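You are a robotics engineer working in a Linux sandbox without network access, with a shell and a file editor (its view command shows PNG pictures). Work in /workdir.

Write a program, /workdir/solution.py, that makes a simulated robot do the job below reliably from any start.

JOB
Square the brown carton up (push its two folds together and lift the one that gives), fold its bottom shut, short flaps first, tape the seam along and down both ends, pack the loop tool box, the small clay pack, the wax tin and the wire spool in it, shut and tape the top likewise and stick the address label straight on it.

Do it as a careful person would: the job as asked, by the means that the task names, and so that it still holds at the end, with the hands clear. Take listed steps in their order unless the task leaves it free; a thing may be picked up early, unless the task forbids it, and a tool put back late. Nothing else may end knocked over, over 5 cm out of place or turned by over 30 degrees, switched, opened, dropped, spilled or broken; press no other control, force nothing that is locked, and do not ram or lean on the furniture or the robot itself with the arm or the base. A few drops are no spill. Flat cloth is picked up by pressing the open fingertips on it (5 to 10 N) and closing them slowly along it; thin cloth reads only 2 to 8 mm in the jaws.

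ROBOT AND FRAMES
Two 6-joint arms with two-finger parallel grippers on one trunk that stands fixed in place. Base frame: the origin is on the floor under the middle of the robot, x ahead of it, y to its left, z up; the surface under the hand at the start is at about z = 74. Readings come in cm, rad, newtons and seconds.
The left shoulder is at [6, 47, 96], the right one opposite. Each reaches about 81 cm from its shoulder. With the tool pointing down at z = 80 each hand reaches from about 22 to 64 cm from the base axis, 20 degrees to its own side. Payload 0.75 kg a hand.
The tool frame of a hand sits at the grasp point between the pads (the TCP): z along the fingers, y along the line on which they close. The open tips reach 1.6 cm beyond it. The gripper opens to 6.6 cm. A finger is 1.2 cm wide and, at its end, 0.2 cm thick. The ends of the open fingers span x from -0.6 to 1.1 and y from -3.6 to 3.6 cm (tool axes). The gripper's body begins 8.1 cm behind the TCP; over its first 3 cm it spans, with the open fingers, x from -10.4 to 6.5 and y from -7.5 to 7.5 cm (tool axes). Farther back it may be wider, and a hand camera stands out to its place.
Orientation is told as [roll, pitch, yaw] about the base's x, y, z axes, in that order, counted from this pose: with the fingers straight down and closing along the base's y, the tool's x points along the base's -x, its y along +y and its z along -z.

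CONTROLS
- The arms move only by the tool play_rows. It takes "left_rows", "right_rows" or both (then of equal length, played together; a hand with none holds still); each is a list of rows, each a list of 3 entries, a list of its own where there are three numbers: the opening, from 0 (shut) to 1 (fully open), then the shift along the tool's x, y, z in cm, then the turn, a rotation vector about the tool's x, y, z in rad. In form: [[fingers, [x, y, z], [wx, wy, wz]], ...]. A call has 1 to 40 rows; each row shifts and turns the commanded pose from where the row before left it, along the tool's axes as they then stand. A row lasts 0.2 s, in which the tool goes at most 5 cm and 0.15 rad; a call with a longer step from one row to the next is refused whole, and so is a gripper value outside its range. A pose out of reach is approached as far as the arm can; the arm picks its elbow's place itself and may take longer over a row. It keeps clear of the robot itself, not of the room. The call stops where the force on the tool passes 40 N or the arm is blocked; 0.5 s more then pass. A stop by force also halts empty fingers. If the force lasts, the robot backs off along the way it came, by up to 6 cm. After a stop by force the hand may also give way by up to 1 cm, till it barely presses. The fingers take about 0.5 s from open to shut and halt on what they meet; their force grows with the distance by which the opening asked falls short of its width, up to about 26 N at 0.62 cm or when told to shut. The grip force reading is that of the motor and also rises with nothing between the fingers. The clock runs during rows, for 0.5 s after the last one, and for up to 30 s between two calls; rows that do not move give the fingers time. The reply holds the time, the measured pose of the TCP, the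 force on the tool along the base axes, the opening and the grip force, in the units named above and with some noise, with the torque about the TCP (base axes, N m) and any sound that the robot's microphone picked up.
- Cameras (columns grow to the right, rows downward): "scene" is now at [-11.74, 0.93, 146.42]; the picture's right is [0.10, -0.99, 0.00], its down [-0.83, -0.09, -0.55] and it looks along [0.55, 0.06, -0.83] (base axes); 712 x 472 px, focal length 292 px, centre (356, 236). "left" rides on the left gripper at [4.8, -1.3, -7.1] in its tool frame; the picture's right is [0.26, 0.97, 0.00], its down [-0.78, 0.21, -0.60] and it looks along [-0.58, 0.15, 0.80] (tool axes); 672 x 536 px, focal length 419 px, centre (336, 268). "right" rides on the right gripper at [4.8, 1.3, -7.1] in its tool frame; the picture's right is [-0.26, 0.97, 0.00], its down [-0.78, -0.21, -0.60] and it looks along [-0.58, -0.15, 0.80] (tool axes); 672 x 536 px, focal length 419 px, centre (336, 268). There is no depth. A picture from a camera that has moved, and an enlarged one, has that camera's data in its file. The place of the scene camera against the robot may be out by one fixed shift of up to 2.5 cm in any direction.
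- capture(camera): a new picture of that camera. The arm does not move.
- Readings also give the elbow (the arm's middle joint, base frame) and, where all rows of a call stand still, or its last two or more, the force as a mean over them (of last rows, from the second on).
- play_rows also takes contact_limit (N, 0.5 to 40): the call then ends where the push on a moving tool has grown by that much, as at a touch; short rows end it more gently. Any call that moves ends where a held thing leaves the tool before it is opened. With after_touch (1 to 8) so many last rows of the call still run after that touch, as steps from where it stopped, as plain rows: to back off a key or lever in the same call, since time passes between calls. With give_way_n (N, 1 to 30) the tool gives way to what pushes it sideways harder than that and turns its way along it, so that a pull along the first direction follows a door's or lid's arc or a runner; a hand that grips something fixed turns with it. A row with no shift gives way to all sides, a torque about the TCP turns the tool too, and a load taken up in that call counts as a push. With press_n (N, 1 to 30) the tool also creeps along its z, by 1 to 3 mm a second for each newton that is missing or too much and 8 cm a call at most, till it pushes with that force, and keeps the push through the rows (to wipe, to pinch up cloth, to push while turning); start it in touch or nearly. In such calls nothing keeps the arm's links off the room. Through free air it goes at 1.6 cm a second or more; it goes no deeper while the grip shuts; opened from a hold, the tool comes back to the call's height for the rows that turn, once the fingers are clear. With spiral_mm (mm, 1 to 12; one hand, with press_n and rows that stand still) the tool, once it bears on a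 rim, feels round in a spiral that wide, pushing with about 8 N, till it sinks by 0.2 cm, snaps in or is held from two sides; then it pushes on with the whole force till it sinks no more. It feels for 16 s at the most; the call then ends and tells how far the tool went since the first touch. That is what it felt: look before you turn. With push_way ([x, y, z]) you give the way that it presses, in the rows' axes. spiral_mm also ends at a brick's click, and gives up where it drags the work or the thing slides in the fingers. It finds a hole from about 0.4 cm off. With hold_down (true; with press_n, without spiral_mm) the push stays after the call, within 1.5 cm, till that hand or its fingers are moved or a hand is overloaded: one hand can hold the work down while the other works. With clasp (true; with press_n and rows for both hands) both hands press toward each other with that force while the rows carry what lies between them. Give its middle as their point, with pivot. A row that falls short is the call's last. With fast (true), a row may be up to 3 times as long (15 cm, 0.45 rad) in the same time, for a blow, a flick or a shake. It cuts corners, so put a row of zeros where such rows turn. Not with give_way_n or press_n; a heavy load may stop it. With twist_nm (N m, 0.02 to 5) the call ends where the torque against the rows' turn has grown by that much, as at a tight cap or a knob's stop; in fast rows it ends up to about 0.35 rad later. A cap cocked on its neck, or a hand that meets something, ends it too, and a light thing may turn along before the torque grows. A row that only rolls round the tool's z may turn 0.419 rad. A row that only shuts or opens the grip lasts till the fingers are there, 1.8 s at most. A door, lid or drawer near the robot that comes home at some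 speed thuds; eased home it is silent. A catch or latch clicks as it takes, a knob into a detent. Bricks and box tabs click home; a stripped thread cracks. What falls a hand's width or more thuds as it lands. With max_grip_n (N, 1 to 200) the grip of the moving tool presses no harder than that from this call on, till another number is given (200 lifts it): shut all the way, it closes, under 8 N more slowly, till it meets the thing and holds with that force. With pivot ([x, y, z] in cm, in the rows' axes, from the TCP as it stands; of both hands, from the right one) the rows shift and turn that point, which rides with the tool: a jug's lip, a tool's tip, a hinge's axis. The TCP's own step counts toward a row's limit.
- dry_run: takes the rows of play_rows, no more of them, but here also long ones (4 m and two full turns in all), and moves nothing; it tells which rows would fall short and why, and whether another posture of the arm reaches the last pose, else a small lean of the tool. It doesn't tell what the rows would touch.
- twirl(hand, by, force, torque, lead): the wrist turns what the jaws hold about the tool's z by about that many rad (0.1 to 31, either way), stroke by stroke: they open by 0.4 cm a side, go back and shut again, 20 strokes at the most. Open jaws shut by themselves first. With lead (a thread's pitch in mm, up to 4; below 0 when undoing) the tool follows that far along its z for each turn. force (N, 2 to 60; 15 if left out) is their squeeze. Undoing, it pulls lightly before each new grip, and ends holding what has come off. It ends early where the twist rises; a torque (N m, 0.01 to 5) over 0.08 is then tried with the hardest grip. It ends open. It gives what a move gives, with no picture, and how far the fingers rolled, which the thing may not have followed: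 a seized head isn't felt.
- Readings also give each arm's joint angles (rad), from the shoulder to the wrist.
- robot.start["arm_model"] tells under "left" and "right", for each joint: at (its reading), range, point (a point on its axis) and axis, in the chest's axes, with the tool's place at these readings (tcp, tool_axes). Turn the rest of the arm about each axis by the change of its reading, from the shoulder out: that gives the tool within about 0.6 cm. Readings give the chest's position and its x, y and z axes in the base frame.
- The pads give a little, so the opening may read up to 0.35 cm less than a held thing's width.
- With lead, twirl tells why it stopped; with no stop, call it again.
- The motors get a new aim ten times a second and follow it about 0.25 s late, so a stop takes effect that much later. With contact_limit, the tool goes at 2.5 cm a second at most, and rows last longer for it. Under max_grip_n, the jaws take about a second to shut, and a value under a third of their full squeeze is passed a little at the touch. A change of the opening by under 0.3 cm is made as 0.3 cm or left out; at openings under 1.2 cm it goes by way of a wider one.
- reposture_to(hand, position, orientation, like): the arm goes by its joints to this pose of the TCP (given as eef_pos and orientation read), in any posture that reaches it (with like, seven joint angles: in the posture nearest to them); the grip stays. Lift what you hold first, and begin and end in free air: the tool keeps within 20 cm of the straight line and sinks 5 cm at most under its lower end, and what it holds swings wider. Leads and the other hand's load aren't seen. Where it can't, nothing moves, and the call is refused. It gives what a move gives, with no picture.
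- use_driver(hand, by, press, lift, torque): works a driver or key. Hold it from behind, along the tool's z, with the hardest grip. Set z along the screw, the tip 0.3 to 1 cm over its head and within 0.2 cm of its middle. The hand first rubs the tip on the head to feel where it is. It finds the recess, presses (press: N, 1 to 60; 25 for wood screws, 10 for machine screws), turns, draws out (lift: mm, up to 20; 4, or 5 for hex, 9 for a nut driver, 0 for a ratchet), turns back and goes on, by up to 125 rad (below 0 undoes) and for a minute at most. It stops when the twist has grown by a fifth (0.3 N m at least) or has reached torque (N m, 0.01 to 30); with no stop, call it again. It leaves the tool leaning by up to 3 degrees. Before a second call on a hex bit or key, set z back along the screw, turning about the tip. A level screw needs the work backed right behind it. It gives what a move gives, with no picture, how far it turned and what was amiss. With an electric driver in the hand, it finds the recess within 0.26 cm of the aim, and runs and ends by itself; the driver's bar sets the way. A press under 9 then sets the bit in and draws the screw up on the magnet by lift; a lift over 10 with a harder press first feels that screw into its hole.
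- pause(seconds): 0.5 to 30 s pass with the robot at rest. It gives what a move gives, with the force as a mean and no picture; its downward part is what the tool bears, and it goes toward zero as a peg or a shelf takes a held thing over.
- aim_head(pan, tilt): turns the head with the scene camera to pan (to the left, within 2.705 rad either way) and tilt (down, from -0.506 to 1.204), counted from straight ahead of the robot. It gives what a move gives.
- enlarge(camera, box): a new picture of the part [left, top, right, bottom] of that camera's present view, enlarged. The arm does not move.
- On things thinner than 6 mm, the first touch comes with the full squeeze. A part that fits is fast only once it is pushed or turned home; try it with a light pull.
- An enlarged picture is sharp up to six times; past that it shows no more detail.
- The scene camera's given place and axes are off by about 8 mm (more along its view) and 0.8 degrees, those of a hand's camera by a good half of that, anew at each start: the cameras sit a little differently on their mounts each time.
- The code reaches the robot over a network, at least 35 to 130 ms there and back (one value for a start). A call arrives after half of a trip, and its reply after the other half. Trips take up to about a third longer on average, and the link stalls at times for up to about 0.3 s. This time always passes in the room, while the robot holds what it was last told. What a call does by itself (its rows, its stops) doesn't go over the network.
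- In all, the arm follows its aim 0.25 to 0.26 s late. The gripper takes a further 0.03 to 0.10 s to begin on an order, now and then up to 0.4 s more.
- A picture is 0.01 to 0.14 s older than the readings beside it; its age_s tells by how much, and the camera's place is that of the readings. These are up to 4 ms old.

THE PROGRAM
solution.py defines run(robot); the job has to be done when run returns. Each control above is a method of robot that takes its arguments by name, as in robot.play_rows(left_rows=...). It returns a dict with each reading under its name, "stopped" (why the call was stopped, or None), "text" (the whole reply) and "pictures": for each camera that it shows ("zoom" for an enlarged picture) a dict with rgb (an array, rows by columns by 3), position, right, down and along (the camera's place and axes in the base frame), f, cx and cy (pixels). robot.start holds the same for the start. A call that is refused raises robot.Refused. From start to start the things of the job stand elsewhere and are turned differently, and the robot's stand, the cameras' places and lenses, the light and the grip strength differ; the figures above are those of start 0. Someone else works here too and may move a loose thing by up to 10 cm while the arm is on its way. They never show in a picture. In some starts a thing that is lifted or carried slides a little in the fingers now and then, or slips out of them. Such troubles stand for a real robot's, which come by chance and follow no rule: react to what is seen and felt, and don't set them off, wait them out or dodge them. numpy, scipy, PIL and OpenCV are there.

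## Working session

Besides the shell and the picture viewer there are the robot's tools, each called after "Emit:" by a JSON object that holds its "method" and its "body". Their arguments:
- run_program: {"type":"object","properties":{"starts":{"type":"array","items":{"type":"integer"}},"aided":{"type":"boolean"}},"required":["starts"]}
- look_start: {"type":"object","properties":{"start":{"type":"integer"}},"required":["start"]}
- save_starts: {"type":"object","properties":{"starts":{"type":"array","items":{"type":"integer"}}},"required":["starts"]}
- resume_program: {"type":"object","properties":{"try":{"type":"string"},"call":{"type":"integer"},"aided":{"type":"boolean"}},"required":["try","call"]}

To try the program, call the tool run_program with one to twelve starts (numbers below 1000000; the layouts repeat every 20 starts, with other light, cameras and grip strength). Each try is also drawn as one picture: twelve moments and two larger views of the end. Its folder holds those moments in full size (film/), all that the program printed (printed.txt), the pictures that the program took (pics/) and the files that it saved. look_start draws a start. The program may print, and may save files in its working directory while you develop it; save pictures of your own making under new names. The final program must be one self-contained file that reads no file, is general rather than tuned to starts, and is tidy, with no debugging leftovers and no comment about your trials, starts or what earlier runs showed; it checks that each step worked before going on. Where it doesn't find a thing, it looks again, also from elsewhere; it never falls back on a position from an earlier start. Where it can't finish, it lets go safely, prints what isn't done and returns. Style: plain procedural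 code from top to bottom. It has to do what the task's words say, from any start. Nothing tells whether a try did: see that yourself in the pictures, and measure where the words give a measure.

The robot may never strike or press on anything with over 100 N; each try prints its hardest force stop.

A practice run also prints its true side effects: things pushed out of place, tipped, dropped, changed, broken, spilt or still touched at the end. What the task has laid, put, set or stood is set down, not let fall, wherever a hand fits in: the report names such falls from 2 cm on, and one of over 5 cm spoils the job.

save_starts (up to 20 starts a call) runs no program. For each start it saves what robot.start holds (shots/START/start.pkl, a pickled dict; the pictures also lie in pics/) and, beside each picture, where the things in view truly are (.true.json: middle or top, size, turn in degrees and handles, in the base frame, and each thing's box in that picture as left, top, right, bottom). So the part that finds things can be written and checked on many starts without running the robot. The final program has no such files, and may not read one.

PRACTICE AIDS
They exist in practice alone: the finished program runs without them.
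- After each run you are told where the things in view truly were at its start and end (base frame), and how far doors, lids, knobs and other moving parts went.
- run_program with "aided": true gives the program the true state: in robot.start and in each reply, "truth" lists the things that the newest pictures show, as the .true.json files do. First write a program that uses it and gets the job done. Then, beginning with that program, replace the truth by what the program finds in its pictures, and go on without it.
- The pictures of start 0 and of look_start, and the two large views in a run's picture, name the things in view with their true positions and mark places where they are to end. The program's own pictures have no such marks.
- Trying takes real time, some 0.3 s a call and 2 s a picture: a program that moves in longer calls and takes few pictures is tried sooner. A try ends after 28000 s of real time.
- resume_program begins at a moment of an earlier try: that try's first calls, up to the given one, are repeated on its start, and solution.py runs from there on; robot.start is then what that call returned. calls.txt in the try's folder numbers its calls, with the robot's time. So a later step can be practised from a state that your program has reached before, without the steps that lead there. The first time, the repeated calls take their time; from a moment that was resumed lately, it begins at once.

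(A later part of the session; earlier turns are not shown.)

```bash
cd /workdir && ls && ls dev && cat dev/job.py
```

```text
dev
dev_old1
dev_old2
dev_r108
dev_r112
ed.py
lg.sh
mont.py
pics
resume.txt
runs
see.sh
shots
solution.py
start0
v
__pycache__
back.py
base0.py
dbg.py
exp_close.py
exp_gun1.py
exp_sq1.py
exp_stand.py
exp_tape.py
exp_tape1.py
exp_tape2.py
exp_twist.py
fake.py
fitflat.py
fitjoint.py
fitk.py
front.py
hooks.py
job.py
kin.py
layouts.py
lib0.py
mock.py
motion.py
motion_old.py
see2.py
t1.py
t2.py
t3.py
tfit.py
tools.py
tthings.py
vision.py
from vision import *

SIDE = {'left': 1, 'right': -1}
LEFT = vec(0, 1, 0)
ABEAM = rz(8) @ LEFT
AJAR, HOLD, SEAM = 0.12, 18, 22.7
LONG_FLAP = {'left': NEAR, 'right': FAR}
BODY = (((-2.5, 2.5), (-7.5, 7.5), (-11, -7.8)), ((-10.4, -2), (-2.3, 2.3), (-13, -7.5)), ((2, 6.5), (-3, 3), (-11, -7.3)),
        ((-2.5, 2.5), (-3, 3), (-20, -11)))


# ---------------------------------------------------------------- poses and small moves

def lattice(*ranges, spacing=2.5):
    return np.stack(np.meshgrid(*[np.linspace(a, b, 1 + int(np.ceil((b - a) / spacing))) for a, b in ranges]), -1).reshape(-1, 3)


BODY_POINTS = np.vstack([lattice(*part) for part in BODY])


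def hull(p, R, opening):
    """Points all over a hand."""
    fingers = [(0.25 + x * (0.85 + 0.05 * k), side * (3.3 * opening + y * (0.3 + 0.2 * k)), 1.56 - k)
               for k in range(0, 9, 2) for x in (-1, 1) for side in (-1, 1) for y in (0, 1)]
    return p + np.vstack([BODY_POINTS, fingers]) @ R.T


def placed(points, place):
    return points @ rz(place[2]).T + vec(*place[:2], TABLE)


def at(point, R, *opening):
    """The pose that puts the fingertips at a point."""
    return (point - R @ TIP, R, *opening)


def leaning(toward, degrees, x):
    """The tool pointing down, with its wrist leant toward a side."""
    c, s = cos_sin(degrees)
    return axes(-s * np.asarray(toward) - c * UP, x=x)


def through(keys, count=5):
    """Points on the straight lines from key to key."""
    return [point for a, b in zip(keys, keys[1:]) for point in np.linspace(a, b, count + 1)[1:]]


def approach(robot, hand, p, R, opening, by):
    """Comes to a pose from a point a little off it."""
    S[hand]['grip'] = opening
    swing(robot, hand, p + by, R)
    move(robot, hand, p, step=1.5)
    settle(robot, hand)


def withdraw(robot, hand, back, up):
    shift(robot, hand, up * UP - back * S[hand]['aim'][1][:, 2])


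def let_go(robot, hand):
    hold(hand, None)
    grip(robot, hand, 0.5, 3)
    withdraw(robot, hand, 7, 1)


def pinch_flap(robot, hand):
    hold(hand, 'flap', 0.1)
    grip(robot, hand, 0, 4)
    DEBUG(None, 'width', hand)
    if width(hand) > 0.75:
        raise Mishap(f'the {hand} hand has more than a flap in it')


# ---------------------------------------------------------------- looking round
# A box is the middle of the carton's upper hinges, the direction along its seam to the left and that across it, away from the robot.

def look_for(robot, name, find, places):
    """Seeks a thing round each of some places (x, y, radius): from the head, then from a hand held high near by."""
    park(robot, *HANDS)
    for x, y, radius in places:
        if find(close_up(robot, vec(x, y, TABLE + 2), radius + 6), (x, y), radius):
            return
    for x, y, radius in places:
        hand = 'left' if y > -12 else 'right'
        swing(robot, hand, vec(np.clip(x - 18, 24, 40), y + 4 * SIDE[hand], 108), DOWN)
        shot = take(robot, hand)
        park(robot, hand)
        if find(shot, (x, y), radius):
            return
    raise Mishap(f'the {name} was not found')


def box_at(place):
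    u = rz(place[YAW]) @ LEFT
    return vec(place[X], place[Y], TABLE + WALL + (FLAP if S['stance'] == 'on flaps' else 0.2)), u, np.cross(u, UP)


def find_carton(shot, shifts, free):
    """Fits the carton, starting at some shifts from where it was, with the named flaps at any angle."""
    fits = [fit_carton(shot, S['carton'] + np.r_[shift, np.zeros(6)], S['stance'], (X, Y, YAW, SKEW, *free)) for shift in shifts]
    state, edges, brown = max(fits, key=lambda fit: fit[1] + 0.3 * fit[2])
    DEBUG(None, 'carton', state, edges, brown, shot)
    found = edges > 0.4 and brown > 0.5 and np.linalg.norm((state - S['carton'])[:2]) < 20
    if found:
        S['carton'], S['things']['carton'] = state, (*state[:3], 23, 23, 0, 17.5)
    return found


def glance_at_carton(robot, *free):
    """Looks for the carton where it was, with the hands as they stand."""
    standing = S['stance'] == 'on flaps'
    return find_carton(close_up(robot, vec(*S['carton'][:2], TABLE + 9 + 6 * standing), 19 + 2 * standing), [(0, 0)], free)


def look_at_carton(robot, *free):
    park(robot, *HANDS)
    if not glance_at_carton(robot, *free):
        look_for(robot, 'carton', lambda shot, *_: find_carton(shot, [(0, 0), *6 * CORNERS], free), [(*S['carton'][:2] + vec(6, 0), 26)])
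    return box_at(S['carton'])


def check_carton(robot, *free):
    if not glance_at_carton(robot, *free):
        raise Mishap('the carton is not as it should be')
    return box_at(S['carton'])


# ---------------------------------------------------------------- shutting an end

ALL_FLAPS = (NEAR, FAR, LEFT_END, RIGHT_END)


def on_long_flap(hand, box, along, angle, tilt=None, gap=0):
    """The pose with the jaws astride a long flap: the near one for the left hand, the far one for the right.

    Angles count inward from upright; with a gap, the inner finger lies on the flap."""
    (c, u, w), k = box, SIDE[hand]
    flap, tool = (np.array(cos_sin(a)) @ [UP, k * w] for a in (angle, angle if tilt is None else tilt))
    R = axes(-np.array(cos_sin(30 if hand == 'left' else 48)) @ [tool, k * u], x=u)
    point = c - k * HALF_WIDTH * w + along * k * u + (4.5 + 0.3 * gap) * flap
    return at(point - gap / 2 * R[:, 1] * np.sign(k * w @ R[:, 1]), R, gap / 6.6)


def pinch_long_flaps(robot, along, *hands):
    box = box_at(S['carton'])
    for hand in hands:
        p, R, _ = on_long_flap(hand, box, along, S['carton'][LONG_FLAP[hand]])
        approach(robot, hand, p, R, 0.6, -8 * R[:, 2])
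        pinch_flap(robot, hand)


def bend_long_flaps(robot, place, along, angle):
    """Pinches both long flaps, carries the carton to a place by them, bends them alike and eases them back."""
    pinch_long_flaps(robot, along, *HANDS)
    start, goal = {hand: S['carton'][LONG_FLAP[hand]] for hand in HANDS}, box_at(place)
    boxes = [box_at(S['carton'][:3] + t * (place - S['carton'][:3])) + np.outer((min(1, 4 * t, 4 - 4 * t), 0, 0), 0.7 * UP)
             for t in np.linspace(0, 1, 13)[1:]]
    S['carton'][:LEFT_END] = *place, 0, 0.4 * angle, 0.4 * angle
    play(robot, {hand: [on_long_flap(hand, box, along, start[hand]) for box in boxes] for hand in HANDS})
    keys = [(angle, angle, 0)] if angle > -30 else [(-28, -28, 0), (-30, -28, 3.5), (angle, -28, 3.5)]
    play(robot, {hand: [on_long_flap(hand, goal, along, *key) for key in through([(start[hand], start[hand], 0)] + keys, 12)]
                 for hand in HANDS})
    note(robot.pause(seconds=4))
    keys = [keys[-1], (0.45 * angle, 0.45 * angle, keys[-1][2])]
    play(robot, {hand: [on_long_flap(hand, goal, along, *key) for key in through(keys, 8)] for hand in HANDS})


def over_short_hinge(hand, box, inward, height, lean, gap):
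    """The pose that puts the inner fingertip at a place measured from the hinge of the hand's short flap."""
    (c, u, w), k = box, SIDE[hand]
    R = leaning(k * u, max(lean, 22 * (hand == 'right')), k * w)
    point = c + k * (HALF_LENGTH - inward) * u + (height - 0.4) * UP - (3.2 if hand == 'left' else 5) * w
    return at(point + gap / 2 * R[:, 1] * np.sign(k * u @ R[:, 1]), R, gap / 6.6)


def nip_short_flap(robot, hand, box):
    """Pushes a short flap in next to the near wall, then nips it against its wall so that it will stay level."""
    keys = [(-2.4, 5.8, 25, 6.6), (0, 5.9, 25, 6.6), (3.5, 5, 25, 6.6), (5.4, 2.9, 18, 6.6), (5.5, -0.9, 14, 6.6),
            (4.7, -2.1, 14, 5.8), (3.2, -2.8, 14, 4.2), (1.3, -2.8, 14, 1.35)]
    approach(robot, hand, *over_short_hinge(hand, box, *keys[0]), 6 * UP + SIDE[hand] * box[1])
    for i, j in ((0, 2), (2, 4), (4, 6), (6, 7)):
        play(robot, {hand: [over_short_hinge(hand, box, *key) for key in through(keys[i:j + 1])]})
        DEBUG(robot, f'nip {j}', hand, quiet=j != 6)


def fold_short_flaps(robot):
    """With the long flaps flared and the near one held, folds the right short flap; that hand then holds the carton for the left one."""
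    box = look_at_carton(robot, *ALL_FLAPS)
    if S['stance'] == 'on bottom' and S['carton'][[NEAR, FAR]].max() < -8:
        pinch_long_flaps(robot, 4.5, 'left')
        play(robot, {'left': [on_long_flap('left', box, 4.5, angle) for angle in np.linspace(S['carton'][NEAR], -32, 6)]})
    else:
        bend_long_flaps(robot, S['station'], 4.5, -28)
        let_go(robot, 'right')
        box = box_at(S['station'])
    nip_short_flap(robot, 'right', box)
    let_go(robot, 'left')
    park(robot, 'left')
    S['carton'][RIGHT_END] = 150
    box = check_carton(robot)
    nip_short_flap(robot, 'left', box)
    note(robot.pause(seconds=10))
    keys = [(1.3, -2.8, 14, 1.35), (3, -2, 14, 4.2), (3, 2, 14, 4.6), (1, 9, 14, 4.6)]
    play(robot, {hand: [over_short_hinge(hand, box, *key) for key in through(keys)] for hand in HANDS})
    S['carton'][LEFT_END:] = 85
    look_at_carton(robot, *ALL_FLAPS)
    return S['carton'][LEFT_END:].min() > 76


def press_long_flaps(robot, box):
    """Pushes both half-shut long flaps down at once, so that the carton stays where it is, and no harder than they need."""
    c, u, w = box

    def arc(hand, angle, push):
        k, (cos, sin) = SIDE[hand], cos_sin(angle)
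        r = np.interp(angle, [0, 90], [6.2, 5.2])
        point = c - k * (HALF_WIDTH - r * sin + cos) * w + (r * cos + 0.6 * sin) * UP
        return *at(point, leaning(k * ABEAM, 40, -k * ABEAM)), AJAR, push * (k * cos * w - sin * UP)

    for hand in HANDS:
        approach(robot, hand, *arc(hand, 8, 0)[:3], 6 * UP - 3 * SIDE[hand] * w)
    play(robot, {hand: [arc(hand, *key) for key in through([(8, 0), (45, 3), (70, 4.5), (92, 5)], 8)] for hand in HANDS})
    note(robot.pause(seconds=6))
    play(robot, {hand: [arc(hand, *key) for key in through([(92, 5), (60, 0), (30, 0)])] for hand in HANDS})
    for hand in HANDS:
        withdraw(robot, hand, 5, 4)


def fold_long_flaps(robot):
    """Creases the long flaps till they rest so far shut that one hand can hold both down."""
    box = look_at_carton(robot, NEAR, FAR)
    if S['carton'][[NEAR, FAR]].min() < 14:
        bend_long_flaps(robot, S['station'], 6.5, 50)
        for hand in HANDS:
            let_go(robot, hand)
        box = look_at_carton(robot, NEAR, FAR)
    press_long_flaps(robot, box)
    S['carton'][[NEAR, FAR]] = 52
    look_at_carton(robot, NEAR, FAR)
    return S['carton'][[NEAR, FAR]].min() > 38


# ---------------------------------------------------------------- moving the shut carton

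def clasp(hand, place, rolled, slant, askew, gap, push=0, lift=0):
    """The pose of a hand on its end wall, for the carton rolled toward the robot by an angle from standing on its flaps.

    Both right fingertips bear on their wall and turn the carton; the left ones are a pivot."""
    u, k, (cos, sin) = rz(place[2]) @ LEFT, SIDE[hand], cos_sin(rolled)
    opening, side = np.array([(sin, -cos), (cos, sin)]) @ [np.cross(u, UP), UP]
    middle = vec(*place[:2], TABLE + 8.7 * abs(cos) + 7.85 * sin + lift) - (3.7 if slant else 1.1) * opening + 2.8 * side
    x = -np.array(cos_sin(slant)) @ [opening, side]
    R = leaning(ABEAM, 48, -ABEAM) if hand == 'left' else axes(u - np.radians(askew) * side - 0.1 * x[2] * x, x=x)
    return *at(middle + k * (SEAM / 2 + gap + 0.55 * (k > 0)) * u, R), 1 if k < 0 else AJAR, -k * push * u


def carry_by_ends(robot, angle):
    """Clasps the carton by its ends and takes it to the station, close above the table, rolling it by an angle on the way."""
    start = {'on flaps': 0, 'lying': 90, 'on bottom': 180}[S['stance']]
    place, goal = beyond(S['carton'], 3.9 * (start == 90)), beyond(S['station'], 3 * (start + angle == 90))
    slant, askew = 55 * (start == 0), S['carton'][SKEW] * (-1 if start == 180 else 1)

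    def holding(hand, share, *key):
        return clasp(hand, place + share * (goal - place), start + share * angle, slant, askew, *key)

    for hand in HANDS:
        approach(robot, hand, *holding(hand, 0, 2)[:3], 8 * UP + SIDE[hand] * box_at(place)[1])
    for keys, count in (([(0, 2, 0, 0), (0, -0.2, 0, 0), (0, -0.2, 11, 0)], 6),
                        ([(0, -0.2, 11, 0), (0.11, -0.2, 11, 1), (0.5, -0.2, 11, 1), (0.89, -0.2, 11, 1), (1, -0.2, 11, 0)], 7),
                        ([(1, -0.2, 11, 0), (1, 0, 0, 0), (1, 2, 0, 0)], 5)):
        play(robot, {hand: [holding(hand, *key) for key in through(keys, count)] for hand in HANDS})
        DEBUG(robot, 'clasp', *HANDS, quiet=count != 7)
    play(robot, {hand: line(S[hand]['aim'], (S[hand]['aim'][0] + 8 * UP, S[hand]['aim'][1])) for hand in HANDS})


def bring_to_station(robot, *free):
    box = look_at_carton(robot, *free)
    if (np.abs(S['carton'][:3] - S['station']) > vec(2, 1.3, 3)).any():
        carry_by_ends(robot, 0)
        S['carton'][:3] = S['station']
        box = look_at_carton(robot, *free)
    return box


def find_stance(robot, *guesses):
    """Takes the best fitting of some guesses: the stance, how far beyond the station, and the angle of the flaps."""
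    park(robot, *HANDS)
    shot = close_up(robot, vec(*S['station'][:2], TABLE + 9), 24)
    fits = [(*fit_carton(shot, vec(*beyond(S['station'], ahead), 0, *[flaps] * 4), stance, (X, Y, YAW)), stance)
            for stance, ahead, flaps in guesses]
    DEBUG(robot, 'note', 'stances', [100 * (fit[1] + 0.3 * fit[2]) for fit in fits])
    S['carton'], _, _, S['stance'] = max(fits, key=lambda fit: fit[1] + 0.3 * fit[2])
    look_at_carton(robot)


def turn_over(robot):
    """Rolls the carton from its open flaps onto its side, and from there onto its taped bottom."""
    find_stance(robot, ('on flaps', 0, 90), ('lying', -1, 90), ('on bottom', 0, 0))
    if S['stance'] != 'on bottom':
        carry_by_ends(robot, 90)
    return S['stance'] == 'on bottom'


# ---------------------------------------------------------------- taping
# The gun's axes: x up its handle, y toward its roll, z across it. The hand grips the handle at a slant to them.

ROLLER, ROLL, GUN_LOAD = vec(-18.5, -3.17, -0.7), vec(-8.5, 2.8, -0.7), (3.8, vec(-9.1, 1.4, -2.3))
HANDLE_END, SLANT = vec(-3.2, 0, -1.3), ry(12)


def gun_facing(yaw, pitch, lean):
    c, s = cos_sin(lean)
    return rz(yaw) @ ry(pitch) @ axes([1, 0, 0], x=[0, s, c])


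def gun_rising(place):
    """The way from the gun lying on its side to the gun held upright; the table bears it till it stands on its nose."""
    handle, yaw = vec(*place[:2], TABLE + 2.3), place[2]
    path = [(handle, rz(yaw) @ DOWN)]
    for turned, pitch, lean, dx, dy in through([(-90, 90, -90, 0, 0), (-63, 50, -75, 4, -1), (-40, 20, -42, 9, -1)], 10):
        R = gun_facing(yaw + turned, pitch, lean)
        z, p = R[2], handle + rz(yaw - 5) @ vec(dx, dy, 0)
        flat = vec(z[0], z[1], 0) / (np.hypot(z[0], z[1]) + 0.02)
        p[2] = TABLE + 0.2 - min((c - r * flat - 2.7 * np.sign(z[2]) * UP) @ z for c, r in ((ROLLER - 1.5 * UP, 1.9), (ROLL, 5.3)))
        path.append((p, R))
    return [(p, R @ SLANT) for p, R in path + [(path[-1][0] + vec(-3, 0, 14), gun_facing(-25, 5, -15))]]


def sight_gun(robot):
    """Brings the right hand over the gun, following it if it has been moved."""
    for _ in range(4):
        known, S['right']['grip'] = S['gun'], 0.8
        swing(robot, 'right', placed(vec(-7.3, 0, 17.3), known), rz(known[2]) @ DOWN)
        if not find_gun(take(robot, 'right'), S['things']['roll'][:2], 12):
            break
        if np.linalg.norm((S['gun'] - known)[:2]) < 1.5:
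            return
    raise Mishap('the tape gun is not where it was')


def take_gun(robot):
    sight_gun(robot)
    if 'gun home' not in S or np.linalg.norm((S['gun'] - S['gun home'])[:2]) > 4:
        S['gun home'] = S['gun']
    (p, R), *path, upright = gun_rising(S['gun'])
    approach(robot, 'right', p + 4 * UP, R, 0.8, 8 * UP)
    move(robot, 'right', p, step=1)
    hold('right', 'tape gun', 1.6)
    S.update(roller=ROLLER, slant=ry(8))
    grip(robot, 'right', 0, 4)
    if width('right') > 2.9:
        hold('right', None)
        raise Mishap('the tape gun is not held by its handle')
    DEBUG(robot, 'gunpic')
    play(robot, {'right': path})
    S['right'].update(load=GUN_LOAD, contact=SLANT.T @ ROLLER)
    move(robot, 'right', *upright)
    DEBUG(robot, 'gunpic')


def lift_gun(robot, box):
    """Raises the gun and takes it back over the carton, where the left arm is not in its way."""
    along, _, height = roller_place(box, 0)
    keys = [(SEAM + 4.2, -4, 22), (SEAM + 5.2, 1, 10), (SEAM + 4.2, 7, 0)] if along > SEAM - 3 and height < 0 else [(along, 7.5, 0)]
    for key in (keys + [(0, 8, 0), (-8, 7, -8)]) * int(along > -6):
        move(robot, 'right', *roller_pose(box, *key)[:2], step=1.5)


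def return_gun(robot):
    *path, upright = gun_rising(S['gun home'])
    move(robot, 'right', *upright)
    move(robot, 'right', *path[-1])
    S['right'].update(load=None, contact=TIP)
    play(robot, {'right': path[::-1]})
    hold('right', None)
    grip(robot, 'right', 0.8, 3)
    shift(robot, 'right', 12 * UP)


def roller_pose(box, along, height, lean, ahead=0, down=0, twist=0):
    """The pose that puts the roller's axis at a place measured from the seam's right end, and its push ahead and down.

    Twist is the angle by which the hand is turned ahead of the gun, whose handle levers the jaws open under load."""
    c, u, w = box
    R = axes(w, x=np.array(cos_sin(lean)) @ [UP, u])
    return c + (along - SEAM / 2) * u + (height + 0.2) * UP - R @ S['roller'], R @ rz(twist) @ S['slant'], 0, ahead * u - down * UP


def sense_gun(robot):
    """Sees how the gun sits in the jaws, in which it may swing aside and slide; tells how far it has slid."""
    seen = handle_in_hand(take(robot, 'right'))
    if seen is not None:
        DEBUG(robot, 'note', 'slant', *seen, width('right') * 100)
        S['slant'] = ry(np.clip(seen[0], -4, 14))
        S['roller'] = ROLLER + np.clip(seen[1] - HANDLE_END, (-4.5, 0, -0.8), (2.5, 0, 0.8))
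        S['right']['contact'] = S['slant'].T @ S['roller']
    return abs(S['roller'][0] - ROLLER[0])


def pried():
    return np.clip(35 * (width('right') - S['handle'] - 0.03), 0, 22)


def roller_place(box, twist):
    """Where the roller is: along the seam, beside it and above it."""
    (c, u, w), (p, R) = box, pose('right')
    return np.array([u, w, UP]) @ (p + R @ S['slant'].T @ rz(-twist) @ S['roller'] - c) + vec(SEAM / 2, 0, -0.2)


def roll_on(robot, box, keys, count=5):
    """Leads the roller from key to key, offset by what the soft arm has been straying."""
    drift = S['drift'] @ [box[1], box[2], UP]
    play(robot, {'right': [(p + drift, *more) for p, *more in (roller_pose(box, *key) for key in through(keys, count))]})


def steer(robot, box, keys):
    """Leads the roller through the air, taking up its straying at each key."""
    for a, b in zip(keys, keys[1:]):
        roll_on(robot, box, [a, b])
        S['drift'] = np.clip(S['drift'] + 0.7 * (vec(b[0], 0, b[1]) - roller_place(box, 0)), -2.5, 2.5)
    DEBUG(robot, 'tape', vec(*b))


def roll(robot, box, start, end):
    """Rolls the pressed gun along the seam in short pieces that are steered by the readings."""
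    stops = np.linspace(start, end, 1 + int(np.ceil((end - start) / 2.5)))
    for piece in zip(stops, stops[1:]):
        roll_on(robot, box, [(along, 1.25, 7, 0, 13, pried()) for along in piece])
        error = vec(piece[1], 0) - roller_place(box, pried())[:2]
        S['drift'][:2] = np.clip(S['drift'][:2] + 0.6 * error, -1.5, 1.5)
        if error[0] > 3.5:
            raise Mishap('the roller has snagged')
    DEBUG(robot, 'tape', vec(end, 1.25, 7))


def hold_seam(robot, box):
    """Holds both long flaps down with the open left hand, one finger on each."""
    c, u, w = box
    R = leaning(ABEAM, 45, -ABEAM)
    path = [at(c + 6 * u + (5.3 * cos + 0.6) * UP, R, min(1, (HALF_WIDTH - 5.3 * sin - 0.2) / 3.3))
            for cos, sin in map(cos_sin, np.linspace(40, 90, 10))]
    approach(robot, 'left', *path[0], 3 * UP)
    play(robot, {'left': [(*point, -k * 0.8 * UP) for k, point in enumerate(path)]})
    press(robot, 'left', -HOLD * UP)
    if pose('left')[0][2] > path[-1][0][2] + 1.2:
        raise Mishap('the long flaps do not go down')


def hold_far_flap(robot, box):
    """Bears on the carton with the left hand, beside the seam."""
    c, u, w = box
    side = np.array(cos_sin(55)) @ [w, u]
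    approach(robot, 'left', *at(c + 6.2 * w + 9.2 * u + 1.8 * UP, leaning(side, 64, side)), 0.25, 7 * UP + 3 * u)
    shift(robot, 'left', -1.0 * UP, step=0.5)
    press(robot, 'left', -12 * UP)


def lift_left_hand(robot, way):
    press(robot, 'left', 0 * UP)
    shift(robot, 'left', 8.5 * UP + way)


def tape_right_wall(robot, box):
    """Lays tape up the right wall, takes it over the edge through the air and sets the roller down on the seam."""
    move(robot, 'right', *roller_pose(box, -3.2, -5.5, -32)[:2])
    settle(robot, 'right')
    S.update(drift=np.zeros(3), handle=width('right'), twist=600 / np.clip(S['read']['right_grasp_force'], 20, 34))
    S['right']['trim'] = np.zeros(6)
    steer(robot, box, [(-3.2, -5.5, -32), (-2.25, -4.5, -32), (-1.55, -4.5, -32)])
    S['drift'][0] = 0
    twist = S['twist'] - 5
    keys = [(-1.55, -4.5, -32, 0, 0, 0), (-1.25, -4.4, -32, 6, 0, 0.8 * twist), (-1.25, -2.1, -32, 6, 0, twist),
            (-1.25, 0, -32, 6, 0, twist), (-1.25, 3, -32, 3, 0, 15)]
    roll_on(robot, box, keys, 4)
    DEBUG(robot, 'tape', 'wall')
    S['drift'][2] = 0
    roll_on(robot, box, [keys[-1], (0, 3, -32, 0, 0, pried() / 2), (2.5, 2.8, -12, 0, 0, 0), (2.5, 2.8, 7, 0, 0, 0)])
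    roll_on(robot, box, [(2.5, 2.8, 7, 0, 0, pried()), (2.5, 1.25, 7, 0, 13, pried())])
    DEBUG(robot, 'tape', 'down')


def tape_left_wall(robot, box):
    """Takes the tape round the left edge through the air, lays it down the wall and tips the gun back onto its blade."""
    wall, lean, twist, S['drift'][0] = SEAM + 1.25, 55, -S['twist'], 0
    roll_on(robot, box, [(SEAM - 0.5, 1.25, 7, 0, 13), (SEAM + 0.3, 2, 18, 0, 0), (SEAM + 1.5, 1.6, 36, 0, 0)])
    steer(robot, box, [(SEAM + 1.5, 1.6, 36), (wall + 0.9, 0.3, 47), (wall + 0.7, -1.5, lean - 2), (wall + 0.5, -2, lean)])
    press(robot, 'left', -HOLD * UP, 3)
    keys = [(wall + 0.5, -2, lean, 0, 0, 0), (wall, -2.3, lean, -5, 0, 0.8 * twist), (wall, -3.6, lean, -5, 0, twist),
            (wall, -5.2, lean, -5, 0, twist)]
    for aside in (0, 0.6, -1.2):
        S['drift'][1] += aside
        S['heard'].clear()
        roll_on(robot, box, keys)
        DEBUG(robot, 'tape', 'wall')
        if 'rip' in S['heard'] or aside < 0:
            break
        roll_on(robot, box, [keys[-1], (wall + 0.7, -4.6, lean, 0, 0, 0), keys[0]], 6)
    roll_on(robot, box, [keys[-1], (wall + 0.1, -5.2, lean - 6, -3, 0, 0.7 * twist), (wall + 0.3, -5.2, 32, -2, 0, -8)], 8)
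    DEBUG(robot, 'tape', 'cut')


def is_taped(robot):
    """Looks along the seam from the head and at each end wall from a hand."""
    c, u, w = look_at_carton(robot)
    seen = [shows_tape(close_up(robot, c, 15), c + np.outer(np.linspace(-10, 10, 9), u) + 0.2 * UP, w)]
    for hand in HANDS:
        out = SIDE[hand] * u
        S[hand]['grip'] = 1
        swing(robot, hand, c + 21 * out + 6 * UP, leaning(out, 25, out))
        shot = take(robot, hand)
        seen.append(shows_tape(shot, c + SEAM / 2 * out - np.outer((1.2, 3, 5), UP), w))
        DEBUG(robot, 'picture', shot)
        park(robot, hand)
    return all(seen)


def tape_seam(robot):
    if S['attempt']:
        look_for_gun(robot)
    hold_seam(robot, bring_to_station(robot, NEAR, FAR))
    S['carton'][NEAR:] = 90
    box = check_carton(robot)
    take_gun(robot)
    tape_right_wall(robot, box)
    roll(robot, box, 2.5, 9)
    box[0][2] += np.clip(roller_place(box, pried())[2] - 1.2, -1, 1)
    lift_left_hand(robot, 5 * box[1])
    hold_far_flap(robot, box)
    roll(robot, box, 9, SEAM - 0.5)
    tape_left_wall(robot, box)
    lift_gun(robot, box)
    lift_left_hand(robot, box[2])
    park(robot, 'left')
    return_gun(robot)
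    return is_taped(robot)


def look_for_gun(robot):
    last = [(*S['things']['roll'][:2], 14)] if 'roll' in S['things'] else []
    look_for(robot, 'tape gun', find_gun, last + [(53, -45, 13), (50, -45, 24)])


def DEBUG(robot, *a, **k): pass
```

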